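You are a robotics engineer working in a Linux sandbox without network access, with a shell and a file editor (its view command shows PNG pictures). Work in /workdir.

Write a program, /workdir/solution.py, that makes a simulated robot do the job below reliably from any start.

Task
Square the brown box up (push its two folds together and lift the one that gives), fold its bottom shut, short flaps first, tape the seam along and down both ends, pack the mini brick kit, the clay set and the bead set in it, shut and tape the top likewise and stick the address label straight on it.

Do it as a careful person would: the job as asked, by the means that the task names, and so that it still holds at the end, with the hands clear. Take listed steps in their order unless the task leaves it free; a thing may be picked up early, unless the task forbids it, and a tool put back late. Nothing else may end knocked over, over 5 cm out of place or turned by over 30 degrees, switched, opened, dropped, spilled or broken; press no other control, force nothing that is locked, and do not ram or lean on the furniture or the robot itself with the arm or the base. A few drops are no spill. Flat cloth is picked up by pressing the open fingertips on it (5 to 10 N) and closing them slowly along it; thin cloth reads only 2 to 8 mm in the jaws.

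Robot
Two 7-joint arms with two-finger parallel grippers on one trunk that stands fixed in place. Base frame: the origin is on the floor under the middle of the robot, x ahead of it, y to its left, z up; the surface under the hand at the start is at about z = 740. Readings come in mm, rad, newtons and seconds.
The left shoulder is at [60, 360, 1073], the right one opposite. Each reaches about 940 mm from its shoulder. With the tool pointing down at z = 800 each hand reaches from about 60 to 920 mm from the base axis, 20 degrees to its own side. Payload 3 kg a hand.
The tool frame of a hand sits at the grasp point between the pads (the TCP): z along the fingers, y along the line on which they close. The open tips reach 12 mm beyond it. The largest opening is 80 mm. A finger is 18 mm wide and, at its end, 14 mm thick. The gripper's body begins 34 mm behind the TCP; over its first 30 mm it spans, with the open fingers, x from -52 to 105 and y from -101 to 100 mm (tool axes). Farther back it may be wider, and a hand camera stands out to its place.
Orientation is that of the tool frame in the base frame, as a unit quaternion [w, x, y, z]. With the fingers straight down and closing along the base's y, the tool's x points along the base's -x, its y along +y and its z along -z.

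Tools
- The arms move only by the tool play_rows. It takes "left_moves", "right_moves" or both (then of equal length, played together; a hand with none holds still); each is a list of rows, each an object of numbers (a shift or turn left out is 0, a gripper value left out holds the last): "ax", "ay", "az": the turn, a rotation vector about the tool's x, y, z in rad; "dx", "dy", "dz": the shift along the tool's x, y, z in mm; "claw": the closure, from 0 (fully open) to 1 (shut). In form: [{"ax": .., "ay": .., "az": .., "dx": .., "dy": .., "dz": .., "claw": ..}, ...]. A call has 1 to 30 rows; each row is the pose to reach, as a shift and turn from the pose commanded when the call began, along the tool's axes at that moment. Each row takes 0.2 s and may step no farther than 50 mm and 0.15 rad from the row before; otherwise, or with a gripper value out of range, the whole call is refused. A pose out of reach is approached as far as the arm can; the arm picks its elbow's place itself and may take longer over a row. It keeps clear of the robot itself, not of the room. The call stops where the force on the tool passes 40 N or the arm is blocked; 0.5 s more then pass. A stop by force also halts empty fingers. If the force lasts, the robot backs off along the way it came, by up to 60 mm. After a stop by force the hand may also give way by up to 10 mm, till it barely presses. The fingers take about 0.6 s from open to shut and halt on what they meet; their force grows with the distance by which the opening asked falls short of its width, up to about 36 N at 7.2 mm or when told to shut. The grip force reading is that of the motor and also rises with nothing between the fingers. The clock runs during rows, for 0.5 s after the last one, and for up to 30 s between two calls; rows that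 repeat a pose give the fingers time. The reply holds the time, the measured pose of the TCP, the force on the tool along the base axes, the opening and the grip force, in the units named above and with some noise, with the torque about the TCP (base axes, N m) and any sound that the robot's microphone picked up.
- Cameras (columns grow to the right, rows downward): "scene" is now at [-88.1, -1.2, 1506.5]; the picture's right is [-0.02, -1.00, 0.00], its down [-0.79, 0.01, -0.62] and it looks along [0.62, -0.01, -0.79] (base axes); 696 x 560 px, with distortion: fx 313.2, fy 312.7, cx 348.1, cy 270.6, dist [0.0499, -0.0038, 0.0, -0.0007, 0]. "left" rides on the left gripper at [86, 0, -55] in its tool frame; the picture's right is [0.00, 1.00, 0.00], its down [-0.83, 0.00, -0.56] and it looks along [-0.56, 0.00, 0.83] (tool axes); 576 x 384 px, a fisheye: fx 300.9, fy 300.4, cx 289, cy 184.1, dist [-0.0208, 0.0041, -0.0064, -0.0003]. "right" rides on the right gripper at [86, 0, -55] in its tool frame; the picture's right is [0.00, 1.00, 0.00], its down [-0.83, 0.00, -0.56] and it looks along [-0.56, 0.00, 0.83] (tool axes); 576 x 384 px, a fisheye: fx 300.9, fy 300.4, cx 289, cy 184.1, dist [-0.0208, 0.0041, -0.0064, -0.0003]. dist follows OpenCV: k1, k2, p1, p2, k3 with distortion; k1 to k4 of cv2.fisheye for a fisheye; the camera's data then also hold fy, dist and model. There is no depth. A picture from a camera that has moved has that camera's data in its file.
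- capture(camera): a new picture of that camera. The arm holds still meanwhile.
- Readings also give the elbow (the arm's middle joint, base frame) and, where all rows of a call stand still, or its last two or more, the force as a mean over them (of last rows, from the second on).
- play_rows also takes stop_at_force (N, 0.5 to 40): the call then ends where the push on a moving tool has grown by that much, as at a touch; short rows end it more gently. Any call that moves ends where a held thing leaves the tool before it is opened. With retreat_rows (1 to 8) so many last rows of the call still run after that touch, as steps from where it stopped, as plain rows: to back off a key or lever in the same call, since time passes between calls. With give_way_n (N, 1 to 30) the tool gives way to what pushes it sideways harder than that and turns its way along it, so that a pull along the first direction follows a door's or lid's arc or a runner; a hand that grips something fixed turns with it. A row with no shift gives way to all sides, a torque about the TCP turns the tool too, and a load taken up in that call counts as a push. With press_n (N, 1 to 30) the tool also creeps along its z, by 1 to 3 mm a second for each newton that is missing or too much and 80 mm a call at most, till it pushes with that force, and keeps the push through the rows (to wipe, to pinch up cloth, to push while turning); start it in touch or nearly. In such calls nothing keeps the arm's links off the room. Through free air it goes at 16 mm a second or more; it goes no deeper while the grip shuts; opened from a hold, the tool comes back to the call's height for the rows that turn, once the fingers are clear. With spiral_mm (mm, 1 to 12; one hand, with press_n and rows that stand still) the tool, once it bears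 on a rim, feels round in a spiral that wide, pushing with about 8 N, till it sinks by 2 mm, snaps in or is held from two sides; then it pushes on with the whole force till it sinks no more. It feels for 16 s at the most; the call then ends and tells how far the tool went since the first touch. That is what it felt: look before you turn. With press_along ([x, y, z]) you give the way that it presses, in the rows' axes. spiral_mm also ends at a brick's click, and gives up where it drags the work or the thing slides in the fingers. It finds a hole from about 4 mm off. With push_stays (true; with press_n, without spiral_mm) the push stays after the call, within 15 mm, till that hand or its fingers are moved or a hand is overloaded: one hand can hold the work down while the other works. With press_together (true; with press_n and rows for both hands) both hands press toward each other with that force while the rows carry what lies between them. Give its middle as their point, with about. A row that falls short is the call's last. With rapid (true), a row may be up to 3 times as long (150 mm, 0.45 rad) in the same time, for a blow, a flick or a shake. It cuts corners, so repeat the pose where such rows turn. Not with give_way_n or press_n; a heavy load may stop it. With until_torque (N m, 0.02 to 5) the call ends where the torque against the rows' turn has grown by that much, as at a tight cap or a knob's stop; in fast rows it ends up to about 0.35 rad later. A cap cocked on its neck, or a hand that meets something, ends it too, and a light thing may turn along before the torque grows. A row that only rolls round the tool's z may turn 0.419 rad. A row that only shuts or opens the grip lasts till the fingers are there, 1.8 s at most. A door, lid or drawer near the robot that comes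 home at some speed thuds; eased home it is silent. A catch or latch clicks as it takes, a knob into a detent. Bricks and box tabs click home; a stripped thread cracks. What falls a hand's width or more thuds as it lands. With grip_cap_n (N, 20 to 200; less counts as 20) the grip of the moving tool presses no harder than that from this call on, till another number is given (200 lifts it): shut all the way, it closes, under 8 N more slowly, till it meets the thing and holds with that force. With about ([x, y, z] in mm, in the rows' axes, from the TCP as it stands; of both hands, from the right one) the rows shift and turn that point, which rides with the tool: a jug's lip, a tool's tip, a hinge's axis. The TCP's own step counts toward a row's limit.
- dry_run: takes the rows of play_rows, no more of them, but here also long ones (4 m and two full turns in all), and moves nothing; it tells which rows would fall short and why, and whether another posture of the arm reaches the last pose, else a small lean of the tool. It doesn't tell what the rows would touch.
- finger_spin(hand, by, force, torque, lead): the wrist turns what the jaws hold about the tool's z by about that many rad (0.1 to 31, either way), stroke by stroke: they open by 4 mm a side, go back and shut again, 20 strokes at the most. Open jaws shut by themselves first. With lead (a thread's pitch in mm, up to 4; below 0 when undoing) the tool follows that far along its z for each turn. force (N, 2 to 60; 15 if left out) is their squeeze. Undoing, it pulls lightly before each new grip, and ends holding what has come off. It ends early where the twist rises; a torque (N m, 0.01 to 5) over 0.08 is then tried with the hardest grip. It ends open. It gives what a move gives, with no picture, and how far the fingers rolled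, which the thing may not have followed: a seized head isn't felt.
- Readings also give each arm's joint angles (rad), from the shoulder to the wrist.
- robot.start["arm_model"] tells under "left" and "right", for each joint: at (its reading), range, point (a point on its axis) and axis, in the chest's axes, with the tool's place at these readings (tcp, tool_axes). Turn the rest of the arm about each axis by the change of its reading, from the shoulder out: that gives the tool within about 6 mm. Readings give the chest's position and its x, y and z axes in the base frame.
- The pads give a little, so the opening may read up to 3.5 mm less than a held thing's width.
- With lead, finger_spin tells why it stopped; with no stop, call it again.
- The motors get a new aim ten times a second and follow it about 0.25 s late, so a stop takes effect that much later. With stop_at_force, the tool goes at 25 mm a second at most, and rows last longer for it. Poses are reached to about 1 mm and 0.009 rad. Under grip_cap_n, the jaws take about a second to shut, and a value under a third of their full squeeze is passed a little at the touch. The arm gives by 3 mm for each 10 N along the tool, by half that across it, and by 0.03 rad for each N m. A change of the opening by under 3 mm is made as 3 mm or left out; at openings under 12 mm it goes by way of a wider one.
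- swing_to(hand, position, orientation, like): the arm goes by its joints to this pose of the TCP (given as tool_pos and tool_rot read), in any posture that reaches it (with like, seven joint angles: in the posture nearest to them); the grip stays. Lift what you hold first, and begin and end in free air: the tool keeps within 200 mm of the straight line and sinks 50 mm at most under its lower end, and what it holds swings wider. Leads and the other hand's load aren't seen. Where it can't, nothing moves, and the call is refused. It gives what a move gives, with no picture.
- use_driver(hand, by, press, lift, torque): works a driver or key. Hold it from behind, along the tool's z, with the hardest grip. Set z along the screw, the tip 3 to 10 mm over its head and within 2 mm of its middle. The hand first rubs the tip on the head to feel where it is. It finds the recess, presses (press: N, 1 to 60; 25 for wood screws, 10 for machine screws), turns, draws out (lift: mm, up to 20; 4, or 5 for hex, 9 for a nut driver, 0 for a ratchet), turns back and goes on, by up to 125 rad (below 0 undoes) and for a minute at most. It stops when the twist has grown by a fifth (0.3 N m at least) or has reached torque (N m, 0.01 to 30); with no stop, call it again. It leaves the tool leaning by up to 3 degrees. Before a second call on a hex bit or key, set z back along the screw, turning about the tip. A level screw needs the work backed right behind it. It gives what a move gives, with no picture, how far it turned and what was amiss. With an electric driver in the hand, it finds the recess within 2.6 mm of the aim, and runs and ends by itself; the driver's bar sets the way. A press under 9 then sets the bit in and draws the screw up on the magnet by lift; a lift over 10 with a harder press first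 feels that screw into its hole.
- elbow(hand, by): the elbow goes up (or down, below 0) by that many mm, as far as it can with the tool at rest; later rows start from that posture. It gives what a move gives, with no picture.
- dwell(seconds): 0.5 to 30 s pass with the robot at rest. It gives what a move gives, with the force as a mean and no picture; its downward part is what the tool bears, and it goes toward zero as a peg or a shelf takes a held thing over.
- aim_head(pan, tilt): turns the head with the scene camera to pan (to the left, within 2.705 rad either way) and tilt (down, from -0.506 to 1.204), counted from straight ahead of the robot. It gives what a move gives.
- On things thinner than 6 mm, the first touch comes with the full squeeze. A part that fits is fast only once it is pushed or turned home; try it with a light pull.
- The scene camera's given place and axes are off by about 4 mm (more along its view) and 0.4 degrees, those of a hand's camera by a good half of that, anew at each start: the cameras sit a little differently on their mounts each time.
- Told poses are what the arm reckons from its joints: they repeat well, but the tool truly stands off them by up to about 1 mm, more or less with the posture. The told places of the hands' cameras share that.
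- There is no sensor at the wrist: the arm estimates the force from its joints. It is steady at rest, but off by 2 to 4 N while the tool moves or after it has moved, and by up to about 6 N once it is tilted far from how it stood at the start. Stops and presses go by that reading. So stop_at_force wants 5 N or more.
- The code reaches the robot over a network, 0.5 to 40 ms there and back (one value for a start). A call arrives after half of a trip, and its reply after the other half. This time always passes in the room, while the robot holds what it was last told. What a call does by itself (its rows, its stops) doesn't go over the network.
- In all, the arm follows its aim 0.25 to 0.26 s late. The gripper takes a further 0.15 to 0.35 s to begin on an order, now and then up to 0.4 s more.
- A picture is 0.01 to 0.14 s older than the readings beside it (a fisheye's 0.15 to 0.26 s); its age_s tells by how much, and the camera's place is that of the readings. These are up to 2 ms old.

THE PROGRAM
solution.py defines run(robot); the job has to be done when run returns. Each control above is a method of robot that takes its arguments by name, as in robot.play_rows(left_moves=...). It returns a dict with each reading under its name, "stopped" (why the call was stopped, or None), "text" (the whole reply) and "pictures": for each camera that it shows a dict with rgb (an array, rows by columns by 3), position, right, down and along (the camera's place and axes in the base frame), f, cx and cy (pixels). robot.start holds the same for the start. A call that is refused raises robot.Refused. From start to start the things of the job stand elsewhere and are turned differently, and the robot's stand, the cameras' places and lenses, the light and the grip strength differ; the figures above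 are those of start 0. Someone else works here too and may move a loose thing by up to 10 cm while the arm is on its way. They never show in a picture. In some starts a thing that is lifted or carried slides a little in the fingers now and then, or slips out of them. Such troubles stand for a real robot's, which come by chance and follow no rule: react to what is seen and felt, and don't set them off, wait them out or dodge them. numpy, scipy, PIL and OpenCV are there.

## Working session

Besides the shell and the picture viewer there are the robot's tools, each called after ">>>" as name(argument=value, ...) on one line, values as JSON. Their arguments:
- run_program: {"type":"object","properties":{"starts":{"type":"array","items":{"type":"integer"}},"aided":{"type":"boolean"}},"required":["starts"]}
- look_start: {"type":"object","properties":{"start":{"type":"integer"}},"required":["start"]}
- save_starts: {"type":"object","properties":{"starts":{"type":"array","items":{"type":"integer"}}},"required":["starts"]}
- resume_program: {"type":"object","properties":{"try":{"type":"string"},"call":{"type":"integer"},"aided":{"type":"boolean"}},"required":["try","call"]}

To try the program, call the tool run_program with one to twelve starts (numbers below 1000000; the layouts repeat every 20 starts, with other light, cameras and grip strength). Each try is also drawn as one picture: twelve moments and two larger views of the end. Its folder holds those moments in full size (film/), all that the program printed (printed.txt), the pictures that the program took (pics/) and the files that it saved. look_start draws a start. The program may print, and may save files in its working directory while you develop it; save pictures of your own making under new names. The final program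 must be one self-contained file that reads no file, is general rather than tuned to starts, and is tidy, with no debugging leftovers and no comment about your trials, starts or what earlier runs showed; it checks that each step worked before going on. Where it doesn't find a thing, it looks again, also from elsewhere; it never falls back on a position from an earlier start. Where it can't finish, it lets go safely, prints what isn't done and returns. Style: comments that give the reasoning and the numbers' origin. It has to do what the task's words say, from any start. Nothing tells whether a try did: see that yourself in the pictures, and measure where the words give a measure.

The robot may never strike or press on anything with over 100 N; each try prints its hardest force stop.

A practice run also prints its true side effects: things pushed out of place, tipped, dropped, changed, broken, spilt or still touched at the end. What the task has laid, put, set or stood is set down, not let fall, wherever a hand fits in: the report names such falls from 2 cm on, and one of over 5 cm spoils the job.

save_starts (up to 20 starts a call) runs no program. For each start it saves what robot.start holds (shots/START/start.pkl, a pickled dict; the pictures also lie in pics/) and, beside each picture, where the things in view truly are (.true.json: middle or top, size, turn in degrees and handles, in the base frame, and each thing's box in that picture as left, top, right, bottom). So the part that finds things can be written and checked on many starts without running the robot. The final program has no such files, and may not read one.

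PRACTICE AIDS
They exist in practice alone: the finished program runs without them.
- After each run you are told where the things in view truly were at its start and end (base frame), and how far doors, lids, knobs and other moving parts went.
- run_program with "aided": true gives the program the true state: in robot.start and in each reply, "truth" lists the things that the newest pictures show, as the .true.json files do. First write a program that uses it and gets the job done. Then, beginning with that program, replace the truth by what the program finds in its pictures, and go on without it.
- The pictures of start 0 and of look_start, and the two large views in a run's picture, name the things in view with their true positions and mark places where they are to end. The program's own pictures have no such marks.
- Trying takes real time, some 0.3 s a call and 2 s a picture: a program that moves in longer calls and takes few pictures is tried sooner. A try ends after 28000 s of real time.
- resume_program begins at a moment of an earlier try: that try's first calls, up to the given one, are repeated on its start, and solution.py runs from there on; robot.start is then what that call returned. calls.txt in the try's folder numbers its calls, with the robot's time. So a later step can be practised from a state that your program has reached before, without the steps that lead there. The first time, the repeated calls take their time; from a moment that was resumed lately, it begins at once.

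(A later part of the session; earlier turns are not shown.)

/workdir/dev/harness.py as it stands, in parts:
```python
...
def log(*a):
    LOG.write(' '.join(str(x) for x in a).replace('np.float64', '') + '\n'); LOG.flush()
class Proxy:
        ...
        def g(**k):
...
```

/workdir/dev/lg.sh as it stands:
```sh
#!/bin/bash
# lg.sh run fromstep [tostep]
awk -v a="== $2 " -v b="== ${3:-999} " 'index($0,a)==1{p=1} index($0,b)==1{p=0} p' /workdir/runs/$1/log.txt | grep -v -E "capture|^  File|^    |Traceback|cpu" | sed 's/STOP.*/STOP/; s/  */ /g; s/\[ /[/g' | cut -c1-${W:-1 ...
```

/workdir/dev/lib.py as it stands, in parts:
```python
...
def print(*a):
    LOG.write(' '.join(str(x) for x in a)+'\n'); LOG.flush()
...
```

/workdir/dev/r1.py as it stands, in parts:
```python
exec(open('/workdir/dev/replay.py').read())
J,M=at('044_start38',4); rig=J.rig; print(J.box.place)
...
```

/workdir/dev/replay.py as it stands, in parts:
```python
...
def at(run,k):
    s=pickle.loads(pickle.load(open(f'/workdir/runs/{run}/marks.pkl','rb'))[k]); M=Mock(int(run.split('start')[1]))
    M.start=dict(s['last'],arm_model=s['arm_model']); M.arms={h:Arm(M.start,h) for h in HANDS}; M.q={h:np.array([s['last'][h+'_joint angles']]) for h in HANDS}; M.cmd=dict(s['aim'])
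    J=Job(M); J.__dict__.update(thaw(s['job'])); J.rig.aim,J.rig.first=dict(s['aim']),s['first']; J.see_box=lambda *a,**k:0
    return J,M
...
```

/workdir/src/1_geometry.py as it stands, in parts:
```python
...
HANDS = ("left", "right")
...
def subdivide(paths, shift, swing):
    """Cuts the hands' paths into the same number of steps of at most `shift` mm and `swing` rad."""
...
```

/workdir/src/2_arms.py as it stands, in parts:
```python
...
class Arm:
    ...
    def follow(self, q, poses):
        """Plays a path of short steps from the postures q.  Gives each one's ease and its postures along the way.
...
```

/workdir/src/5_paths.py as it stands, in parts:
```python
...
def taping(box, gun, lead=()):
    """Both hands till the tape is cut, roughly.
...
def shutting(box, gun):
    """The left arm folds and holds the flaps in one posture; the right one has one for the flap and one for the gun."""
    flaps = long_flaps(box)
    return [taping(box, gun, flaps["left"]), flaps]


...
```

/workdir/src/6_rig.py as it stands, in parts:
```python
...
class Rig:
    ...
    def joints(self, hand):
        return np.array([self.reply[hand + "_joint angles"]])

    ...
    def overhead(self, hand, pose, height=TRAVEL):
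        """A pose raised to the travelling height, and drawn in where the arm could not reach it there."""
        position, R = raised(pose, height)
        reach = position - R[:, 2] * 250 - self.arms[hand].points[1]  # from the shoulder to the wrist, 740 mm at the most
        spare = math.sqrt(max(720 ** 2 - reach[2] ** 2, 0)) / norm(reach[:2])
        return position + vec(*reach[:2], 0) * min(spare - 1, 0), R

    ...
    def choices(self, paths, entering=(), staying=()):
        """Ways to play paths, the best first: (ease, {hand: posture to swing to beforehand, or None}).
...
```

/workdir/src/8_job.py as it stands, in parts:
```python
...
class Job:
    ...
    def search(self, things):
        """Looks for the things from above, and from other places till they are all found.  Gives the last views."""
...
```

```bash
cd /workdir; W=230 dev/lg.sh 046_start24 19 20 | sed 's/box\[.*//' | head -34; echo; W=200 dev/lg.sh 046_start38 6 11 | sed 's/box\[.*//; s/L\[[^]]*\] F\[[^]]*\] w80//' | awk '/== 7/{p=1} p' | head -92 | awk 'NR<12 || NR%2==0'
```

```text
== 19 pack_set (call 370, 450s)
 #371 452s enter L[490 153 1130] F[1 -1 2] w80 
 #372 454s swing swing_to R[691 -192 1130] F[0 0 -1] w80 qr[-1.9 -0.8 1.7 1.5 0.8 1.5 -0.7] 
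 #373 455s enter L[490 153 1130] F[2 0 2] w80 R[690 -193 1130] F[1 0 -1] w80 
 #374 dry left_moves ok
 #375 dry right_moves ok
 #376 457s take R[774 -170 851] F[0 0 0] w80 
 find bead set: [779.4 -166.6 32. ] (0.0s) err [4.4 0.4 0. ]
 #379 458s take R[780 -167 800] F[1 0 1] w54 
 #380 459s take R[780 -167 776] F[1 0 -1] w54 
 #381 461s grip R[780 -167 776] F[1 0 -1] w39 set@[3 0 19] y-148 t0 g17 
 #382 462s take R[780 -167 805] F[1 0 -2] w39 set@[3 0 18] y-148 t0 g17 
 #383 464s pack_set R[780 -167 962] F[1 0 0] w10 gap107(15, 9) ql[-1.1 -0.4 1.4 1.9 0.4 1.7 0.1] qr[-2.2 -1.1 2. 1.2 1. 1.4 -0.7] STOP
<run_path>.Stopped: stopped in row 5 (right hand): the held thing left the tool; the commanded pose is now the measured one

 #384 465s clear_hands L[490 153 1160] F[1 -3 0] w80 
 #385 466s grip L[490 153 1160] F[1 -3 0] w80 
 #386 467s clear_hands R[780 -168 992] F[1 0 -1] w0 
 #387 469s rise R[690 -191 1130] F[2 0 -1] w0 
 #388 470s grip R[690 -191 1130] F[2 0 0] w80 
 #389 472s enter L[491 120 1130] F[2 -1 0] w80 R[500 -440 1131] F[0 1 -1] w80 
 find bead set: NO (0.1s)
 find tape gun: [682.8 -554.2 15.6] (0.0s) err [1.8 -2.2 1.6]
 #393 474s enter R[410 -370 1160] F[1 0 0] w80 
 #394 476s swing swing_to L[400 190 1160] F[0 -2 0] w80 ql[-0.6 -0.5 0.8 2.1 0.4 1.8 0.1] 
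 #395 476s enter L[400 190 1160] F[0 -2 0] w80 R[410 -370 1161] F[-1 0 0] w80 
 find bead set: [782.2 -162.5 31.1] (0.0s) err [3.2 -4.5 0.1]
 #399 478s enter R[516 -387 1132] F[-1 1 0] w80 
 #400 480s swing swing_to L[515 93 1130] F[3 0 1] w80 ql[-1.4 -0.5 1.7 1.7 0.5 1.8 0.1] 
 #401 481s enter L[515 93 1130] F[2 0 1] w80 R[516 -387 1131] F[1 1 0] w80 
 refit [461. -147.2 68.1] -> [460.9 -146.6 67.8] skew 1.6 flaps [83. 81. 72. 71. 2. 2. -85. -83.] match 0.84 true [461. -145.5 792. -112. 90. ]
== 19 pack_set (call 404, 481s)
 #405 483s enter L[490 153 1130] F[2 0 2] w80 R[688 -188 1130] F[0 0 1] w80 
 #406 dry left_moves ok

== 7 fetch_gun (call 175, 204s)
 #176 207s enter  R[429 -644 1130] F[2 0 1] w64 
 #177 dry right_moves ok
 #178 209s fetch_gun  R[429 -644 880] F[1 1 2] w64 
 find tape gun: [465.7 -610.1 25.1] (0.0s) err [2.7 1.9 0.1]
 #180 210s fetch_gun  R[432 -645 810] F[0 0 0] w64 
 #181 211s fetch_gun  R[432 -645 769] F[-1 0 0] w64 
 #182 213s grip  R[432 -644 769] F[0 0 1] w22 T[0.2 -0.5 -0.3] gun@[-40 17 12] y25 t0 g24 
== 8 start_tape (call 182, 213s)
 #183 218s start_tape  R[432 -644 1226] F[-1 2 -5] w22 gun@[-40 17 13] y25 t1 g24 
 #184 218s enter  R[432 -644 1226] F[-2 2 -4] w22 gun@[-41 18 12] y25 t0 g24 
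 #185 dry right_moves ok
 #187 225s start_tape  R[508 -36 1065] F[-2 3 0] w22 T[-0.2 -0.7 -0.1] gun@[-41 17 12] y-121 t90 g24 
 #189 226s roll  R[506 -44 1065] F[-1 2 0] w22 T[-0.1 -0.4 -0.2] gun@[-41 18 13] y-120 t90 g24 
 #191 228s roll  R[504 -48 1065] F[-3 3 0] w22 T[0.1 -0.6 -0.1] gun@[-40 17 13] y-126 t90 g24 
 #193 229s roll  R[503 -52 1065] F[-2 6 -1] w22 T[0.5 -0.8 -0.4] gun@[-40 18 13] y-178 t90 g24 
 #195 231s roll  R[502 -56 1065] F[0 7 1] w22 T[0.6 -0.8 0. ] gun@[-40 19 13] y87 t90 g24 
 #197 232s roll  R[500 -61 1066] F[0 8 -1] w23 T[0.7 -0.6 0. ] gun@[-40 20 12] y76 t90 g24 
 #199 234s roll  R[500 -62 1088] F[-1 4 -1] w23 T[0.6 -0.8 -0.2] gun@[-41 20 12] y69 t90 g24 
 #201 236s roll  R[500 -64 1110] F[0 8 -1] w23 T[0.4 -0.6 -0.1] gun@[-40 20 13] y67 t90 g24 
 #203 241s roll  R[474 -138 1126] F[-2 3 0] w22 T[-0.4 -0.4 -0.2] gun@[-42 18 13] y72 t90 g24 gap36(8, 16) 
 #205 242s roll  R[474 -138 1125] F[-3 2 0] w22 T[-0.1 -0.4 -0.2] gun@[-43 18 13] y71 t90 g24 gap36(8, 16) 
 #207 244s roll  R[474 -138 1124] F[-3 2 14] w22 T[-0.4 -0.8 -0.2] gun@[-42 17 13] y72 t90 g24 gap36(8, 16) 
 #209 245s roll  R[470 -151 1124] F[0 4 6] w22 T[0.1 -0.5 -0.1] gun@[-42 17 13] y71 t90 g24 gap38(8, 16) 
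== 9 make_way (call 210, 246s)
 #212 249s hold_down  R[467 -158 1124] F[-4 3 9] w22 T[0.1 -0.7 -0.2] gun@[-42 18 13] y70 t90 g24 
 #214 251s hold_down  R[467 -158 1124] F[-3 3 9] w22 T[0.1 -0.7 -0.2] gun@[-42 18 13] y70 t90 g24 
 #216 252s hold_down  R[467 -158 1124] F[-3 2 9] w22 T[0.1 -0.7 -0.2] gun@[-42 18 13] y70 t90 g24 
 #217 253s roll  R[467 -158 1124] F[-3 2 6] w22 T[0.1 -0.6 -0.1] gun@[-42 18 13] y70 t90 g24 | heard: rip 
 #219 255s roll  R[459 -182 1122] F[-1 2 9] w22 T[0.4 -0.4 -0.2] gun@[-43 18 13] y70 t90 g24 
 #221 257s roll  R[442 -229 1116] F[-2 5 8] w22 T[0.6 -0.6 -0. ] gun@[-42 18 13] y71 t90 g24 | heard: rip 
 #223 260s roll  R[426 -277 1110] F[-1 4 9] w22 T[0.6 -0.6 -0.1] gun@[-42 19 13] y71 t90 g24 | heard: rip 
 #225 262s roll  R[410 -324 1101] F[0 2 7] w22 T[0.4 -0.4 -0.1] gun@[-42 18 13] y70 t90 g24 | heard: rip 
 #227 264s roll  R[394 -370 1091] F[-2 1 6] w23 T[0.5 -0.8 -0.3] gun@[-41 19 13] y70 t89 g24 | heard: rip 
 #229 267s roll  R[378 -416 1080] F[0 3 6] w23 T[0.5 -0.7 -0.1] gun@[-42 20 12] y70 t89 g24 | heard: rip 
 #231 272s finish_tape  R[352 -490 1027] F[-3 1 1] w22 T[-0.5 -0.5 -0.1] gun@[-42 17 13] y70 t90 g24 
 #233 273s roll  R[353 -487 1027] F[-1 -1 1] w22 T[-0.2 -0.7 -0.3] gun@[-42 17 13] y70 t90 g24 
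 #235 274s roll  R[354 -486 1028] F[-3 0 2] w22 T[-0.6 -0.6 -0.2] gun@[-43 17 13] y70 t90 g23 
 #237 276s roll  R[355 -484 1028] F[-3 -2 0] w22 T[-0.6 -0.3 -0.1] gun@[-43 17 13] y70 t90 g24 
 #239 277s roll  R[355 -481 1028] F[-4 -1 1] w23 T[-0.8 -0.5 -0.2] gun@[-43 15 13] y69 t90 g24 
 #241 279s roll  R[356 -480 1028] F[-4 -2 2] w23 T[-0.9 -0.7 -0.3] gun@[-44 14 13] y69 t90 g24 | heard: rip 
 #243 280s roll  R[358 -477 1028] F[-4 -3 2] w23 T[-0.9 -0.5 -0.3] gun@[-44 13 12] y69 t90 g24 
 #245 282s roll  R[358 -475 1028] F[-4 -3 0] w24 T[-0.8 -0.5 -0.3] gun@[-45 13 12] y69 t90 g24 

 #247 285s rise  gun@[-45 13 12] y69 t90 g24 
 #249 287s clear_hands R[360 -474 1057] F[-2 2 -1] w24 T[-0.3 -0.4 -0.5] gun@[-45 13 12] y69 t90 g24 
 #251 293s set_down R[434 -644 784] F[-2 0 -4] w22 gun@[-44 17 14] y25 t1 g24 
 #253 295s feel R[434 -645 772] F[0 1 -5] w22 gun@[-43 18 14] y25 t1 g24 
 #255 296s feel R[434 -644 769] F[2 0 -2] w22 T[0.1 -0.4 -0.1] gun@[-43 18 14] y25 t0 g24 
 #257 298s feel R[434 -645 769] F[-2 2 6] w22 T[0. -0.7 -0.1] gun@[-43 17 14] y25 t0 g24 
 #259 301s set_down R[434 -644 868] F[0 1 -2] w36 T[-0. -0.5 -0.2] 
 #261 304s rise  R[434 -644 1130] F[0 0 -1] w80 
```

```bash
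cd /workdir; W=250 dev/lg.sh 046_start24 21 23 | sed 's/box\[.*//' | grep -v "hold_down\|^$" | head -64 | cut -c1-215;  W=330 dev/lg.sh 046_start27 13 | grep -m1 "out of reach" | cut -c150-; grep -m1 "out of reach" runs/046_start27/log.txt | cut -c200-700
```

```text
== 21 fold_long_flaps (call 445, 527s)
 #446 530s rise L[514 -17 1130] F[3 -1 0] w80 R[408 -277 1131] F[1 -1 -2] w80 
 #447 531s enter L[516 93 1130] F[0 -2 2] w80 R[516 -386 1130] F[0 1 -1] w80 
 refit [460.7 -147.1 68. ] -> [460.4 -147. 69.3] skew 0.3 flaps [83. 81. 70. 70. 67. 67. -85. -85.] match 0.85 true [460.5 -145.5 792. -112. 90. ]
 #451 534s swing swing_to R[470 -430 1130] F[0 0 1] w80 qr[-0.2 -0.4 -0. 2.4 -0. 1.2 -0.2] 
 #452 537s swing swing_to L[410 -128 1130] F[1 1 1] w80 ql[-0.8 -1.1 1.3 2. 1. 1.2 -0. ] 
 #453 538s enter L[410 -128 1130] F[1 1 0] w80 
 #454 dry left_moves ok
 #455 542s swing swing_to R[608 -274 1130] F[-1 0 0] w80 qr[0.2 0.3 -0.2 1.5 0.3 1.9 -2.7] 
 #456 544s enter R[608 -274 1130] F[-1 0 0] w24 
 #457 dry right_moves ok
 #458 546s approach L[410 -128 903] F[4 -4 1] w80 T[0.3 0.5 0.2] R[638 -273 960] F[0 1 1] w24 
 refit [460.4 -147. 69.3] -> [457.2 -140.7 68.1] skew 0.7 flaps [83. 81. 70. 70. 67. 67. -81. -84.] match 0.63 true [460.5 -145.5 792. -112. 90. ]
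 #462 548s fold_long_flaps L[410 -128 849] F[1 -3 4] w80 
 #463 550s fold_long_flaps R[631 -270 826] F[1 1 0] w24 
 #464 557s fold_long_flaps R[500 -221 878] F[0 1 7] w24 
 #465 558s fold_long_flaps R[493 -218 859] F[-2 -1 15] w24 
 #467 564s fold_long_flaps L[242 -122 821] F[3 -2 -2] w80 R[493 -218 859] F[-2 0 17] w24 
 #468 571s take_over L[373 -172 931] F[3 -3 1] w80 R[494 -218 859] F[0 0 16] w24 
 #469 575s take_over L[440 -192 869] F[0 0 1] w80 R[494 -218 859] F[0 0 15] w24 
 #477 581s take_over L[442 -193 859] F[-2 1 13] w80 R[516 -226 900] F[1 1 -1] w24 
 #481 586s rise L[442 -193 859] F[-2 1 17] w80 R[517 -227 1129] F[0 1 0] w24 
 #482 591s enter L[442 -194 859] F[-1 1 18] w80 R[586 -277 1160] F[1 0 0] w64 
 refit [460.4 -147. 69.3] -> [462.2 -149.3 68.5] skew 0.9 flaps [83. 81. 70. 70. 90. 90. 90. 90.] match 0.86 true [461. -145.5 792. -112. 90. ]
== 22 fetch_gun (call 484, 591s)
 #485 593s swing swing_to L[442 -194 859] F[-1 2 18] w80 R[470 -430 1129] F[2 0 0] w64 qr[-0.1 -0.4 -0. 2.4 -0. 1.2 -0.2] 
 #486 594s swing swing_to L[442 -194 859] F[-1 1 18] w80 R[470 -430 1130] F[2 0 0] w64 qr[-0.1 -0.4 -0. 2.4 -0. 1.2 -0.2] 
<run_path>.Trouble: the arms find no posture for the next step
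 #487 596s clear_hands L[443 -194 889] F[0 -2 1] w80 
 #488 597s rise L[443 -193 1000] F[1 -3 -2] w80 
 #489 599s grip L[443 -193 1000] F[1 -3 -2] w80 
 #490 600s clear_hands R[472 -430 1158] F[0 1 -1] w64 
 #491 602s grip R[471 -430 1160] F[1 0 -1] w80 
 #492 603s rise L[443 -194 1000] F[1 -3 -2] w80 R[471 -430 1160] F[1 0 -1] w80 
 #493 604s enter R[500 -440 1130] F[0 1 1] w80 
 #494 607s swing swing_to L[490 120 1130] F[2 0 1] w80 ql[-1.6 0. 2. 1.9 0.1 1.6 0.4] 
 #495 608s enter L[490 120 1130] F[0 0 1] w80 R[500 -440 1130] F[0 0 1] w80 
 find tape gun: [683.6 -553. 15.3] (0.0s) err [2.6 -1. 1.3]
 #499 609s enter L[517 90 1130] F[1 -1 3] w80 R[517 -389 1130] F[0 0 0] w80 
 refit [462.2 -149.3 68.5] -> [461.3 -147.2 68.7] skew 0.5 flaps [81. 75. 70. 72. 86. 81. 108. 98.] match 0.80 true [461.5 -145.5 792. -112. 90. ]
== 21 fold_long_flaps (call 502, 609s)
 #503 610s enter L[516 92 1130] F[2 -3 4] w80 R[516 -387 1130] F[0 0 -1] w80 
 refit [461.3 -147.2 68.7] -> [460.4 -147.4 68.7] skew 0.5 flaps [82. 75. 70. 71. 86. 82. 109. 98.] match 0.78 true [461.5 -145.5 792. -112. 90. ]
 #507 612s swing swing_to R[470 -430 1130] F[1 1 0] w80 qr[-0.1 -0.4 -0. 2.4 -0. 1.2 -0.2] 
 #508 615s swing swing_to L[310 -149 1130] F[1 -1 -1] w80 ql[-0.1 0.9 1.8 2. -1.5 1.8 1.5] 
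 #509 616s enter L[310 -148 1130] F[1 -1 -1] w80 
 #510 dry left_moves ok
 #511 620s swing swing_to R[576 -252 1130] F[0 0 -1] w80 qr[-0.1 0.2 0.3 1.6 0.2 1.8 -2.6] 
 #512 621s enter R[576 -252 1130] F[0 0 -1] w24 
 #513 dry right_moves ok
 #514 623s approach L[309 -148 982] F[2 -2 -1] w80 R[576 -251 965] F[-1 1 1] w24 
 refit [460.4 -147.4 68.7] -> [460.7 -141.8 68.8] skew 0.3 flaps [80. 77. 70. 71. 86. 82. 109. 98.] match 0.37 true [461.5 -145.5 792. -112. 90. ]
 #518 625s rise L[310 -147 1130] F[2 0 -2] w80 R[576 -252 1130] F[0 0 -1] w24 
 #519 630s enter L[515 92 1130] F[2 -2 2] w80 R[515 -388 1130] F[1 1 0] w80 
 refit [460.4 -147.4 68.7] -> [460.8 -147.5 68.6] skew 0.7 flaps [81. 75. 70. 71. 86. 82. 110. 99.] match 0.82 true [461.5 -145.5 792. -112. 90. ]
 #523 631s swing swing_to R[470 -430 1130] F[1 1 0] w80 qr[-0.1 -0.4 -0. 2.4 -0. 1.2 -0.2] 
 #524 633s swing swing_to L[311 -148 1130] F[4 -2 -3] w80 ql[-0.1 0.9 1.8 2. -1.5 1.8 1.5] 
 #525 634s enter L[310 -148 1130] F[3 -3 -3] w80 
 #526 dry left_moves ok
 #527 638s swing swing_to R[576 -252 1130] F[0 0 0] w80 qr[-0.1 0.2 0.2 1.6 0.2 1.8 -2.6] 
 #528 639s enter R[576 -252 1131] F[0 1 0] w24 
 #529 dry right_moves ok
 #530 641s approach L[310 -148 982] F[3 -3 -3] w80 R[576 -252 964] F[1 0 0] w24 
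 #531 642s fold_long_flaps L[333 -158 932] F[3 -1 -1] w80 R[543 -238 906] F[-1 0 1] w24 
```

```bash
cd /workdir; W=200 dev/lg.sh 046_start22 28 31 | sed 's/box\[.*//' | grep -v "^$" | head -75 | cut -c1-170
```

```text
== 28 stick_label (call 676, 835s)
 #677 837s rise L[374 -124 1130] F[2 0 -4] w80 R[500 -464 1130] F[1 -1 -2] w64 
 #678 840s enter L[482 87 1130] F[1 0 -2] w80 R[482 -394 1130] F[1 -1 -3] w80 
 refit [426.8 -153.8 69.3] -> [428.9 -151.7 68.8] skew 1.8 flaps [82. 78. 66. 67. 90. 90. 91. 91.] match 0.82 true [429. -151. 792. -111. 90.]
 #682 842s enter R[500 -440 1130] F[1 -1 -2] w32 
 #683 845s swing swing_to L[484 287 1130] F[2 0 -4] w80 ql[-2. 1.1 2.3 2.8 -1.5 0.8 -0.4] 
 #684 846s enter L[484 287 1130] F[1 0 -4] w32 R[500 -440 1130] F[1 0 -2] w32 
 #685 dry left_moves ok
 #686 dry right_moves ok
 #687 848s peel_label L[484 287 883] F[2 -1 -4] w32 
 find address label: [574.7 278. 177.1] (0.0s) err [1.7 -3. 0.1]
 #689 851s peel_label L[528 280 840] F[-2 -1 -3] w32 
 #690 853s grip L[528 279 840] F[-4 0 -2] w0 bel@[4 25 44] y-93 t1 g40 
 #691 855s peel_label L[550 279 895] F[1 0 -4] w0 T[-0. -0.5 0.1] bel@[4 -4 53] y-93 t47 g40 
 #692 857s peel_label L[553 278 1038] F[2 -1 -4] w0 bel@[4 -8 53] y-93 t52 g40 
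 #693 858s rise L[553 279 1130] F[2 0 -4] w0 T[-0.1 -0.5 -0. ] R[500 -440 1130] F[2 -1 -1] w32 bel@[4 -7 52] y-93 t52 g40 
 #694 862s enter L[384 -149 1130] F[2 0 -1] w0 R[500 -448 1130] F[1 -1 -2] w32 bel@[4 -5 53] y158 t61 g40 
 #695 dry left_moves ok
 #696 dry right_moves ok
 #697 864s stick_label L[384 -149 955] F[2 -1 -1] w0 bel@[5 -5 53] y159 t62 g41 
 #698 868s stick_label L[402 -103 882] F[1 0 0] w0 bel@[5 28 41] y159 t11 g41 
 #699 869s stick_label dwell bel@[5 28 41] y159 t11 g40 
 #700 870s grip L[402 -103 882] F[1 1 0] w9 
 #701 874s stick_label L[418 -60 916] F[1 0 -2] w9 
== 29 press_label (call 701, 874s)
 #702 877s rise L[419 -60 1130] F[1 2 -1] w9 R[500 -448 1130] F[2 -1 -3] w32 
 #703 880s enter L[389 -136 1130] F[1 1 -2] w40 R[500 -478 1131] F[2 0 -2] w40 
 #704 dry left_moves ok
 #705 dry right_moves ok
 #706 884s press_label L[390 -136 864] F[0 0 -3] w40 
 #707 884s hold_down L[389 -136 861] F[0 0 -3] w40 
 #708 885s hold_down L[389 -136 859] F[0 0 -3] w40 
 #709 886s hold_down L[389 -137 858] F[0 1 1] w40 
 #710 886s hold_down L[389 -137 857] F[0 2 5] w40 
 #711 887s hold_down L[389 -137 857] F[-1 3 7] w40 
 #712 888s press_label L[389 -136 864] F[0 0 -3] w40 
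 #713 889s grip L[389 -136 864] F[0 0 -3] w40 
 #714 891s press_label L[381 -159 858] F[1 3 7] w40 
 #715 893s press_label L[373 -179 858] F[0 4 8] w40 
 #716 895s press_label L[398 -114 857] F[-1 2 8] w40 
 #717 897s press_label L[406 -93 857] F[0 3 7] w40 
 #718 898s press_label L[406 -93 863] F[0 1 -2] w40 
 #719 899s grip L[406 -93 863] F[0 0 -2] w3 
 #720 901s press_label L[403 -101 858] F[0 1 -1] w3 gap253(20, 14) ql[-0. 0.7 1. 2.1 -0.8 0.8 -0.5] qr[-1.8 0.6 1.9 2. -0.5 1.8 0.2] STOP
<run_path>.Stopped: stopped in row 5 (left hand): the force on the tool passed its limit at 40 N (the readings are from after the stop); the commanded pose is now the mea
 #721 902s clear_hands L[403 -100 888] F[1 1 -2] w3 
 #722 904s rise L[403 -101 1130] F[0 0 -3] w3 
 #723 906s grip L[403 -101 1130] F[0 0 -2] w80 
 #724 907s clear_hands R[500 -478 1161] F[1 -1 -4] w40 
 #725 908s grip R[500 -478 1161] F[1 -1 -4] w80 
 #726 912s enter L[490 119 1130] F[1 0 -1] w80 R[500 -440 1130] F[0 0 -2] w80 
 find tape gun: [539.4 -436.9 15.2] (0.4s) err [2.4 0.1 1.2]
 #730 914s enter L[484 88 1130] F[2 0 -3] w80 R[484 -392 1130] F[2 -1 -3] w80 
 refit [428.9 -151.7 68.8] -> [429.1 -151.2 68.6] skew 1.7 flaps [80. 78. 69. 70. 78. 91. 91. 93.] match 0.86 true [429. -151. 792. -111. 90.]
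== 29 press_label (call 733, 914s)
 #734 918s enter L[390 -136 1130] F[0 1 -2] w39 R[500 -477 1130] F[0 0 -3] w40 
 #735 dry left_moves ok
 #736 dry right_moves ok
 #737 921s press_label L[389 -135 863] F[1 0 -3] w39 
 #738 922s hold_down L[390 -135 860] F[2 -1 -2] w39 
 #739 922s hold_down L[390 -136 858] F[1 0 -2] w39 
 #740 923s hold_down L[390 -135 858] F[1 1 1] w40 
 #741 924s hold_down L[390 -135 858] F[1 2 5] w40 
 #742 925s hold_down L[390 -135 858] F[1 3 7] w40 
 #743 925s press_label L[390 -135 862] F[2 0 -3] w39 
 #744 926s grip L[390 -135 863] F[2 0 -2] w39 
 #745 928s press_label L[381 -158 858] F[1 3 8] w40 
 #746 930s press_label L[373 -178 857] F[0 4 7] w40 
 #747 933s press_label L[398 -113 858] F[-1 2 9] w40 
 #748 935s press_label L[406 -92 857] F[0 3 8] w40 
 #749 935s press_label L[406 -92 863] F[1 -1 -3] w39 
 #750 937s grip L[406 -93 863] F[0 -1 -3] w3 
 #751 938s press_label L[404 -99 857] F[0 1 -2] w3 gap253(20, 14) ql[-0.1 0.8 1.1 2.1 -0.9 0.9 -0.4] qr[-1.8 0.6 1.9 2. -0.5 1.8 0.2] STOP
<run_path>.Stopped: stopped in row 5 (left hand): the force on the tool passed its limit at 40 N (the readings are from after the stop); the commanded pose is now the mea
 #752 940s clear_hands L[403 -99 888] F[0 0 -3] w3 
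```

```bash
cd /workdir/dev; cat replay.py; cat > r4.py <<'E'
exec(open('/workdir/dev/replay.py').read())
for run in ('046_start24','046_start22'):
    J=at(run,22); rig=J.rig
    print(run,{h:rig.joints(h)[0].round(2).tolist() for h in HANDS})
    P=taping(J.box,J.gun.place)
    st=subdivide({'left':[rig.aim['left'],*P['left']]},40,.14)['left']
    e,tr=rig.arms['left'].follow(rig.joints('left'),st); print('left ease',e); print(tr[::3,0])
    print([round(float(c[0]),2) for c in rig.choices(P,['right'],['left'])[:4]])
    J=at(run,21); rig=J.rig
    S=shutting(J.box,J.gun.place); c=rig.choices(S,['left'])[0]; print(c)
    st=subdivide({'left':[rig.overhead('left',S[0]['left'][0]),*S[0]['left']]},40,.14)['left']
    q0=np.array([{'046_start24':[-0.8,-1.1,1.3,2.,1.,1.2,0]}.get(run,c[1]['left'])])
    e,tr=rig.arms['left'].follow(q0,st[:1]*3+st); print(e); print(tr[::4,0])
E
OMP_NUM_THREADS=1 python r4.py;  grep -m1 "out of reach" ../runs/046_start27/log.txt | cut -c180-700
```

```text
"""Mock robot set to a checkpoint: J, M = at('025_start7', 6)"""
exec(open('/workdir/dev/mock.py').read())
H=open('/workdir/dev/harness.py').read(); exec(H[H.index('def freeze'):])
def at(run,k):
    s=pickle.loads(pickle.load(open(f'/workdir/runs/{run}/marks.pkl','rb'))[k]); M=Mock(int(run.split('start')[1]))
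    M.start=dict(s['last'],arm_model=s['arm_model']); M.arms={h:Arm(M.start,h) for h in HANDS}; M.q={h:np.array([s['last'][h+'_joint angles']]) for h in HANDS}; M.cmd=dict(s['aim'])
    J=Job(M); J.__dict__.update(thaw(s['job'])); J.rig.aim,J.rig.first=dict(s['aim']),s['first']; J.see_box=lambda *a,**k:0
    return J,M
def gap(M):
    (cl,rl),(cr,rr)=(M.arms[h].balls(M.q[h]) for h in HANDS); d=cdist(cl[0],cr[0])-rl[:,None]-rr; i,j=np.unravel_index(d.argmin(),d.shape); return round(d.min()),int(i),int(j),cl[0][i].round(),cr[0][j].round()
Traceback (most recent call last):
  File "/workdir/dev/r4.py", line 3, in <module>
    J=at(run,22); rig=J.rig
                      ^^^^^
AttributeError: 'tuple' object has no attribute 'rig'
```

```bash
cd /workdir/dev; sed -i 's/J=at(run/J,M=at(run/g' r4.py; OMP_NUM_THREADS=1 python r4.py;  grep -m1 "out of reach" ../runs/046_start27/log.txt | cut -c100-700; grep -m1 -A1 "out of reach" ../runs/046_start27/log.txt | tail -1 | cut -c1-100
```

```text
046_start24 {'left': [-1.74, -0.65, 2.72, 2.12, 0.04, -0.22, 0.38], 'right': [0.29, 0.15, -0.17, 1.61, 0.06, 1.73, 0.12]}
left ease [-0.4]
[[-1.8 -0.7  2.7  2.1  0.  -0.2  0.4]
 [-1.8 -0.6  2.7  2.1  0.  -0.2  0.4]
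 [-1.8 -0.6  2.7  2.1  0.  -0.2  0.4]
 [-1.6 -0.7  2.6  2.2  0.2 -0.3  0.5]
 [-1.2 -0.8  2.3  2.4  0.4 -0.3  0.6]
 [-1.2 -0.8  2.3  2.4  0.4 -0.3  0.6]]
[-0.38, -0.38, -0.38, -0.38]
(np.float64(0.05416235977439935), {'left': array([-0.8, -1.1,  1.3,  2. ,  1.1,  1.3, -0.1]), 'right': array([-1.7,  0.9,  1.7,  1.8, -0.9,  1.2, -0.1])})
[0.]
[[-0.8 -1.1  1.3  2.   1.   1.2 -0.1]
 [-0.8 -1.1  1.4  2.   1.1  1.2 -0.1]
 [-0.8 -1.2  1.7  2.1  1.3  0.9 -0.2]
 [-0.9 -1.2  1.9  2.1  1.5  0.8 -0.2]
 [-0.9 -1.2  1.9  2.1  1.5  0.8 -0.2]
 [-0.9 -1.2  1.9  2.1  1.5  0.8 -0.2]
 [-0.9 -1.2  1.8  2.1  1.4  0.8 -0.2]
 [-0.6 -1.2  1.6  2.3  1.3  0.9  0.1]
 [-0.3 -1.4  1.7  2.4  1.3  0.8  0.5]
 [-0.4 -1.4  1.9  2.3  1.5  0.7  0.5]
 [-0.4 -1.5  1.7  2.2  1.1  0.9  0.5]
 [-0.6 -1.4  1.7  2.2  1.2  0.6 -0. ]
 [-1.  -1.1  2.   2.   1.7  0.4 -0.7]
 [-1.1 -1.1  2.1  1.9  1.8  0.4 -0.9]
 [-1.1 -1.1  2.1  1.9  1.8  0.4 -0.9]
 [-0.9 -1.1  2.1  2.1  1.9  0.1 -0.6]
 [-0.9 -1.1  2.1  2.1  1.9  0.1 -0.6]]
046_start22 {'left': [-1.64, -0.64, 2.66, 2.17, 0.02, -0.23, 0.45], 'right': [1.44, 0.21, -1.41, 1.74, 0.2, 1.73, -0.01]}
left ease [-0.4]
[[-1.7 -0.7  2.7  2.2  0.  -0.2  0.4]
 [-1.6 -0.6  2.6  2.2  0.  -0.2  0.5]
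 [-1.6 -0.6  2.6  2.2  0.  -0.2  0.5]
 [-1.4 -0.7  2.5  2.3  0.2 -0.2  0.5]
 [-1.  -0.8  2.2  2.4  0.4 -0.2  0.7]
 [-1.  -0.8  2.2  2.4  0.4 -0.2  0.7]]
[-0.36, -0.36, -0.36, -0.36]
(np.float64(0.08348953821619161), {'left': array([-0.7, -1.1,  1.3,  2. ,  1.1,  1.3, -0. ]), 'right': array([-2.1,  1.1,  2.1,  2.4, -0.9,  1.2,  0.2])})
[0.2]
[[-0.7 -1.1  1.3  2.   1.1  1.3 -0. ]
 [-0.7 -1.2  1.3  2.1  1.1  1.2 -0. ]
 [-0.7 -1.2  1.6  2.2  1.4  1.  -0.1]
 [-0.8 -1.3  1.8  2.1  1.5  0.9 -0.1]
 [-0.8 -1.3  1.8  2.1  1.5  0.9 -0.1]
 [-0.8 -1.3  1.8  2.1  1.5  0.9 -0.1]
 [-0.8 -1.3  1.7  2.2  1.5  0.9 -0.1]
 [-0.5 -1.3  1.6  2.3  1.3  1.   0.2]
 [-0.2 -1.5  1.6  2.4  1.3  1.   0.6]
 [-0.3 -1.5  1.9  2.3  1.5  0.8  0.6]
 [-0.4 -1.6  1.7  2.2  1.1  1.   0.5]
 [-0.5 -1.5  1.7  2.2  1.2  0.7  0. ]
 [-0.9 -1.3  1.9  2.   1.7  0.5 -0.6]
 [-0.9 -1.3  1.9  2.   1.9  0.5 -0.7]
 [-0.9 -1.3  1.9  2.   1.9  0.5 -0.7]
 [-0.7 -1.3  2.   2.2  1.8  0.3 -0.3]
 [-0.7 -1.3  2.   2.2  1.8  0.3 -0.3]]

<run_path>.Stopped: stopped in row 9 (right hand): the held thing left the tool; the commanded pose 
```

```bash
cd /workdir; grep -h "out of reach," runs/046_start27/log.txt runs/046_start38/log.txt | sed 's/.*gap/gap/' | cut -c1-520 | head -4; grep -h " dry " runs/046_*/log.txt | grep -v " ok" | cut -c1-400 | head; head -c 600 runs/046_start27/calls.txt; ls runs/046_start27
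```

```text
gap40(15, 6) ql[ 0.1  0.9  1.6  2.  -1.6  1.8  1.6] qr[-0.6  0.3  0.8  1.8  0.1  1.6 -2.6] | left hand out of reach, approached as far as the arm can: row 2 (row 2: the arm would meet the other arm; short by 8.0 mm and 0.0 rad) 
gap40(15, 6) ql[ 0.1  0.9  1.6  2.  -1.5  1.8  1.6] qr[-0.6  0.3  0.8  1.9  0.1  1.6 -2.7] | left hand out of reach, approached as far as the arm can: row 2 (row 2: the arm would meet the other arm; short by 9.0 mm and 0.0 rad) 
1 1.3 s aim_head
2 2.6 s play_rows
3 4.4 s play_rows
4 4.4 s capture
5 4.5 s capture
6 4.6 s capture
7 5.6 s play_rows
8 5.6 s capture
9 5.7 s capture
10 5.7 s capture
11 9.7 s swing_to
12 12.2 s swing_to
13 13.8 s play_rows
14 13.8 s dry_run
15 13.8 s dry_run
16 15.8 s play_rows
17 15.9 s capture
18 15.9 s capture
19 16.0 s capture
20 17.8 s play_rows
21 18.5 s play_rows
22 19.2 s play_rows
23 19.9 s play_rows
24 20.6 s play_rows
25 21.4 s play_rows
26 22.6 s play_rows
27 23.4 s play_rows
28 24.1 s play_rows
29 24.8 s play_rows
30 25.5 s play_rows
31 26.2 s play_rows
32 27.3 s play_rows
33 28calls.txt
film
film.png
log.txt
marks.pkl
pics
printed.txt
record.pkl
solution.py
```

```bash
cd /workdir; cat > dev/slides.py <<'E'
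import re,sys,glob
for f in sorted(sum([glob.glob(f'/workdir/runs/{a}*/log.txt') for a in sys.argv[1:]],[])):
    last=None; o=[]
    for l in open(f):
        m=re.search(r'#(\d+) \S+ (\w+).* (\w+)@\[([^\]]*)\] y(\S+) t(\S+) g(\d+)',l)
        if 'left the tool' in l and '#' in l: o.append('DROP'+l.split()[0]+l.split()[2])
        if m:
            v=[int(x) for x in m[4].split()]; n=int(m[1])
            if last and last[0]==m[3] and n-last[2]<6:
                if max(abs(a-b) for a,b in zip(v,last[1]))>2 and m[3]!='bel': o.append(f'#{n}{m[2]}{last[1]}->{v}')
            else: o.append(f'|{m[3]}{v}g{m[7]}')
            last=(m[3],v,n)
    print(f.split('/')[-2],' '.join(o).replace(', ',','))
E
python dev/slides.py 046; W=200 dev/lg.sh 046_start22 17 20 | sed 's/box\[.*//' | grep -v "^$\|dry\|enter\|swing" | head -60 | cut -c1-150
```

```text
046_start22 |set[2,0,21]g20 |set[-1,0,18]g20 |gun[-40,17,13]g43 |kit[14,-30,32]g34 #385take[14,-30,32]->[12,-31,51] |kit[5,0,21]g16 |set[4,0,21]g17 |set[0,0,18]g17 |gun[-40,18,12]g43 |bel[4,25,44]g40
046_start24 |gun[-39,17,12]g36 |kit[-4,0,21]g18 |set[-2,0,21]g18 |set[3,0,19]g17 DROP#383pack_set |set[2,0,18]g17 |gun[-40,17,12]g36 |bel[-2,25,43]g36
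046_start27 |gun[-41,17,14]g22 #163start_tape[-40,21,14]->[-43,18,15] #193finish_tape[-42,20,15]->[-43,17,15] #212swing[-46,14,14]->[-44,18,16] DROP#214set_down
046_start38 |gun[-40,17,12]g24 #202start_tape[-40,20,13]->[-42,17,13] #231finish_tape[-41,20,12]->[-42,17,13] #251set_down[-45,13,12]->[-44,17,14] |gun[-40,17,13]g24 #329clear_hands[-39,23,13]->[-42,17,14] #334set_down[-43,17,14]->[-44,17,18]
== 17 pack_set (call 372, 456s)
 #373 458s rise L[320 -108 1130] F[1 1 -3] w40 R[539 -195 1129] F[1 -1 -2] w40 
 #379 470s take R[389 268 856] F[1 -1 -1] w80 
 find brick kit: [389.6 271. 101.9] (0.0s) err [2.6 5. -0.1]
 #382 471s take R[390 271 806] F[1 -1 -1] w70 
 #383 472s take R[391 272 791] F[0 -6 17] w70 T[0.1 -0.5 0. ] 
 #384 477s grip R[393 273 791] F[6 -1 18] w0 kit@[14 -30 32] y-78 t1 g34 
 #385 478s take R[390 271 811] F[0 0 -2] w0 kit@[12 -31 51] y-78 t0 g33 
 #386 479s take R[390 271 856] F[2 -1 -2] w0 
 #387 481s rise L[490 568 1130] F[2 1 -2] w80 R[362 217 1130] F[1 1 -2] w0 
 find brick kit: [425.1 265.5 103. ] (0.0s) err [2.1 0.5 1. ]
 #397 492s take L[424 266 856] F[0 0 -2] w80 
 find brick kit: [422.3 268.9 102.6] (0.0s) err [-0.7 3.9 0.6]
 #400 493s take L[423 270 806] F[1 1 -2] w70 
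 #401 494s take L[422 270 781] F[0 1 -2] w70 
 #402 496s grip L[422 270 781] F[0 1 -2] w55 kit@[5 0 21] y-78 t0 g16 
 #403 498s take L[422 269 811] F[-1 0 -4] w55 kit@[5 0 21] y-78 t0 g17 
 #404 502s pack_set L[403 -141 1010] F[2 1 -3] w55 kit@[5 0 21] y-112 t7 g17 
 #405 504s pack_set L[404 -141 878] F[0 1 -2] w55 kit@[4 0 21] y-112 t7 g17 
 #406 505s pack_set L[403 -140 815] F[0 0 -3] w55 kit@[5 0 22] y-112 t7 g16 
 #407 506s feel L[403 -141 812] F[1 0 -3] w55 kit@[5 0 21] y-112 t7 g17 
 #408 507s feel L[403 -140 810] F[1 0 -2] w55 kit@[5 0 21] y-112 t7 g17 
 #409 507s feel L[403 -140 809] F[1 0 -3] w55 kit@[5 0 21] y-112 t7 g17 
 #410 508s feel L[403 -140 807] F[0 0 -3] w55 kit@[5 0 21] y-112 t7 g17 
 #411 509s feel L[403 -140 804] F[1 0 -2] w55 kit@[5 0 21] y-112 t7 g17 
 #412 510s feel L[403 -140 803] F[1 0 -2] w55 kit@[5 0 21] y-112 t7 g17 
 #413 510s feel L[403 -140 803] F[0 2 2] w55 kit@[5 0 21] y-112 t7 g18 
 #414 512s grip L[403 -140 802] F[1 0 -1] w64 
 #415 514s pack_set L[403 -141 914] F[1 -1 -3] w64 
 #417 515s rise L[403 -140 1130] F[1 -1 -3] w64 R[500 -441 1130] F[0 0 -2] w80 
 refit [429.4 -151.1 68.4] -> [430.3 -150.4 69.1] skew 1.2 flaps [88. 89. 75. 82. 1. 5. -87. -88.] match 0.82 true [429.5 -150.5 792. -111. 90. ]
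== 18 pack_set (call 421, 518s)
 #425 523s take L[616 121 856] F[1 0 -2] w80 
 find clay set: [618.7 118.2 119. ] (0.0s) err [2.7 -3.8 -0. ]
 #428 524s take L[619 118 806] F[0 -1 -2] w66 
 #429 525s take L[619 118 781] F[2 0 -1] w66 
 #430 527s grip L[619 118 781] F[1 0 -1] w51 set@[4 0 21] y119 t0 g17 
 #431 528s take L[618 118 811] F[2 0 -4] w51 set@[4 0 21] y119 t0 g16 
 #432 532s pack_set L[456 -160 1010] F[1 0 -5] w51 set@[4 0 20] y69 t7 g17 
 #433 534s pack_set L[456 -159 879] F[1 0 -3] w51 set@[4 0 21] y69 t7 g16 
 #434 535s pack_set L[457 -160 815] F[1 0 -4] w51 kit@[-5 -68 40] y-112 t0 g16 set@[4 0 20] y69 t7 g16 
 #435 536s feel L[456 -160 813] F[2 0 -4] w51 kit@[-5 -67 38] y-112 t0 g17 set@[3 0 21] y69 t7 g17 
 #436 536s feel L[456 -160 811] F[2 -1 -3] w51 kit@[-6 -67 36] y-112 t0 g17 set@[4 0 21] y69 t7 g17 
 #437 537s feel L[456 -160 809] F[2 0 -4] w51 kit@[-6 -67 34] y-112 t0 g17 set@[4 0 21] y69 t7 g17 
 #438 538s feel L[456 -160 807] F[2 0 -4] w51 kit@[-6 -67 32] y-112 t0 g17 set@[4 0 21] y69 t7 g17 
 #439 539s feel L[456 -160 804] F[2 0 -4] w51 kit@[-6 -66 29] y-112 t0 g16 set@[4 0 20] y69 t7 g16 
 #440 540s feel L[456 -160 804] F[2 0 -1] w51 kit@[-6 -66 29] y-112 t0 g16 set@[4 0 20] y69 t7 g16 
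 #441 540s feel L[456 -160 804] F[1 2 4] w51 kit@[-6 -66 29] y-112 t0 g16 set@[4 0 21] y69 t7 g16 
 #442 542s grip L[456 -160 804] F[2 0 -1] w60 
 #443 544s pack_set L[456 -160 913] F[1 -1 -4] w60 
 #445 545s rise L[456 -160 1130] F[0 0 -3] w60 R[500 -460 1130] F[1 -1 -2] w80 
 refit [430.3 -150.4 69.1] -> [429.1 -150.7 68.9] skew 1.2 flaps [87. 89. 73. 78. 1. 5. -86. -87.] match 0.87 true [429.5 -150.5 792. -111. 90. ]
== 19 pack_set (call 449, 549s)
 #453 555s take R[741 -178 850] F[1 -1 -1] w80 
 find bead set: [744.8 -177.4 90.9] (0.1s) err [3.8 -0.4 -0.1]
 #456 556s take R[745 -178 800] F[1 -1 -1] w68 
 #457 557s take R[745 -178 775] F[-1 -1 -1] w56 
 #458 559s grip R[745 -178 775] F[0 0 -1] w39 set@[0 0 18] y91 t0 g17 
 #459 560s take R[745 -177 806] F[1 0 -3] w39 set@[1 0 19] y91 t0 g17 
 #460 564s pack_set R[429 -151 1010] F[1 0 -3] w39 set@[0 0 18] y159 t0 g16 
```

```bash
cd /workdir; W=200 dev/lg.sh 046_start38 10 | sed 's/box\[.*//; s/L\[[^]]*\] F\[[^]]*\] w80//' | sed -n '30,50p' | cut -c1-170;  W=200 dev/lg.sh 046_start38 10 | sed 's/box\[.*//; s/L\[[^]]*\] F\[[^]]*\] w80//' | grep -A22 "== 8" | cut -c1-150; ls runs/046_start38/pics | tail -12; cat dev/crop.py
```

```text
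 #245 282s roll  R[358 -475 1028] F[-4 -3 0] w24 T[-0.8 -0.5 -0.3] gun@[-45 13 12] y69 t90 g24 
<run_path>.Trouble: the tape gun did not meet the box

 #246 283s clear_hands  gun@[-45 13 12] y69 t90 g24 
 #247 285s rise  gun@[-45 13 12] y69 t90 g24 
 #248 286s grip  gun@[-45 12 12] y69 t90 g24 
 #249 287s clear_hands R[360 -474 1057] F[-2 2 -1] w24 T[-0.3 -0.4 -0.5] gun@[-45 13 12] y69 t90 g24 
 #250 288s rise R[360 -474 1130] F[-1 4 -2] w24 T[-0.3 -0.4 -0.1] gun@[-45 13 12] y69 t90 g24 | heard: snap 
 #251 293s set_down R[434 -644 784] F[-2 0 -4] w22 gun@[-44 17 14] y25 t1 g24 
 #252 294s feel R[434 -644 774] F[0 -1 -5] w22 gun@[-44 18 14] y25 t1 g24 
 #253 295s feel R[434 -645 772] F[0 1 -5] w22 gun@[-43 18 14] y25 t1 g24 
 #254 295s feel R[434 -644 770] F[0 1 -5] w22 gun@[-43 18 14] y25 t0 g24 
 #255 296s feel R[434 -644 769] F[2 0 -2] w22 T[0.1 -0.4 -0.1] gun@[-43 18 14] y25 t0 g24 
 #256 297s feel R[434 -645 769] F[0 0 -2] w22 gun@[-43 17 14] y25 t0 g24 
 #257 298s feel R[434 -645 769] F[-2 2 6] w22 T[0. -0.7 -0.1] gun@[-43 17 14] y25 t0 g24 
 #258 299s grip R[434 -645 769] F[-1 -1 -3] w36 
 #259 301s set_down R[434 -644 868] F[0 1 -2] w36 T[-0. -0.5 -0.2] 
 #260 302s grip R[434 -644 868] F[-1 1 -2] w80 T[-0. -0.5 -0.2] 
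 #261 304s rise  R[434 -644 1130] F[0 0 -1] w80 
 #262 307s enter  R[501 -440 1130] F[0 1 2] w80 
 find brick kit: [311.5 156.2 95.3] (0.0s) err [-3.5 0.2 1.3]
== 8 start_tape (call 309, 359s)
 #310 363s start_tape  R[437 -641 1225] F[0 0 -6] w22 T[-0.3 -0.1 -0.5] gun@[-39 17 14] y26 t2 g24 
 #311 364s enter  R[437 -642 1225] F[-2 -2 -6] w22 gun@[-39 17 13] y26 t1 g24 
 #312 dry right_moves ok
 #313 368s start_tape  R[518 -2 1226] F[-1 3 0] w22 gun@[-40 17 14] y142 t91 g24 
 #314 370s start_tape  R[506 -33 1064] F[0 4 -1] w22 gun@[-40 17 13] y-133 t91 g24 
 #315 371s roll  R[506 -38 1065] F[-2 2 1] w22 T[0. -0.5 -0.1] gun@[-39 17 14] y-131 t91 g24 
 #316 371s roll  R[505 -40 1065] F[-2 4 0] w22 gun@[-40 18 14] y-130 t91 g24 
 #317 372s roll  R[504 -42 1066] F[-1 3 -1] w22 gun@[-40 17 14] y-131 t91 g24 
 #318 373s roll  R[504 -45 1065] F[1 4 2] w22 T[-0. -0.7 0.1] gun@[-39 17 14] y-140 t91 g24 
 #319 374s roll  R[503 -46 1065] F[0 7 1] w22 T[0.3 -0.5 0.1] gun@[-40 17 14] y-156 t91 g24 
 #320 374s roll  R[502 -49 1065] F[0 6 1] w22 T[0.6 -0.8 0. ] gun@[-40 17 14] y157 t91 g24 | heard: rip 
 #321 375s roll  R[501 -51 1065] F[1 5 -1] w22 T[0.7 -0.6 -0.1] gun@[-40 18 13] y116 t91 g24 
 #322 376s roll  R[500 -53 1066] F[0 7 -1] w22 T[0.5 -0.6 -0.2] gun@[-40 19 14] y94 t91 g24 
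 #323 377s roll  R[499 -56 1065] F[1 5 0] w23 T[0.5 -0.8 -0.3] gun@[-40 19 13] y83 t90 g24 
 #324 377s roll  R[499 -58 1065] F[1 6 -1] w23 T[0.7 -0.7 -0.2] gun@[-39 20 14] y80 t90 g24 
 #325 378s roll  R[498 -61 1065] F[2 6 -1] w23 T[0.8 -0.7 -0.1] gun@[-39 21 14] y75 t90 g24 
 #326 379s roll  R[498 -63 1065] F[2 8 0] w24 T[0.7 -0.8 0.1] gun@[-39 21 14] y73 t90 g24 
 #327 380s roll  R[497 -66 1065] F[1 6 0] w24 T[0.8 -0.7 -0.1] gun@[-39 21 13] y72 t90 g24 
 #328 380s roll  R[496 -68 1065] F[1 7 -2] w24 T[0.8 -0.6 -0.2] gun@[-39 23 13] y71 t90 g24 
<run_path>.Trouble: the tape gun did not meet the box

 #329 382s clear_hands  gun@[-42 17 14] y-113 t90 g24 
381_scene.json
381_scene.png
382_left.json
382_left.png
383_right.json
383_right.png
385_scene.json
385_scene.png
386_left.json
386_left.png
387_right.json
387_right.png
import sys,cv2,numpy as np
# crop.py x0 y0 x1 y1 scale cols files
x0,y0,x1,y1=map(int,sys.argv[1:5]); sc=float(sys.argv[5]); cols=int(sys.argv[6]); ims=[]
for f in sys.argv[7:]:
    im=cv2.resize(cv2.imread(f)[y0:y1,x0:x1],None,fx=sc,fy=sc,interpolation=cv2.INTER_CUBIC); im=(255*(im/255.)**.8).astype(np.uint8)
    cv2.putText(im,f.split('/')[-1],(3,14),0,.5,(0,255,255),1); ims.append(im)
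while len(ims)%cols: ims.append(np.zeros_like(ims[0]))
cv2.imwrite('/workdir/m.png',np.vstack([np.hstack(ims[i:i+cols]) for i in range(0,len(ims),cols)]))
```

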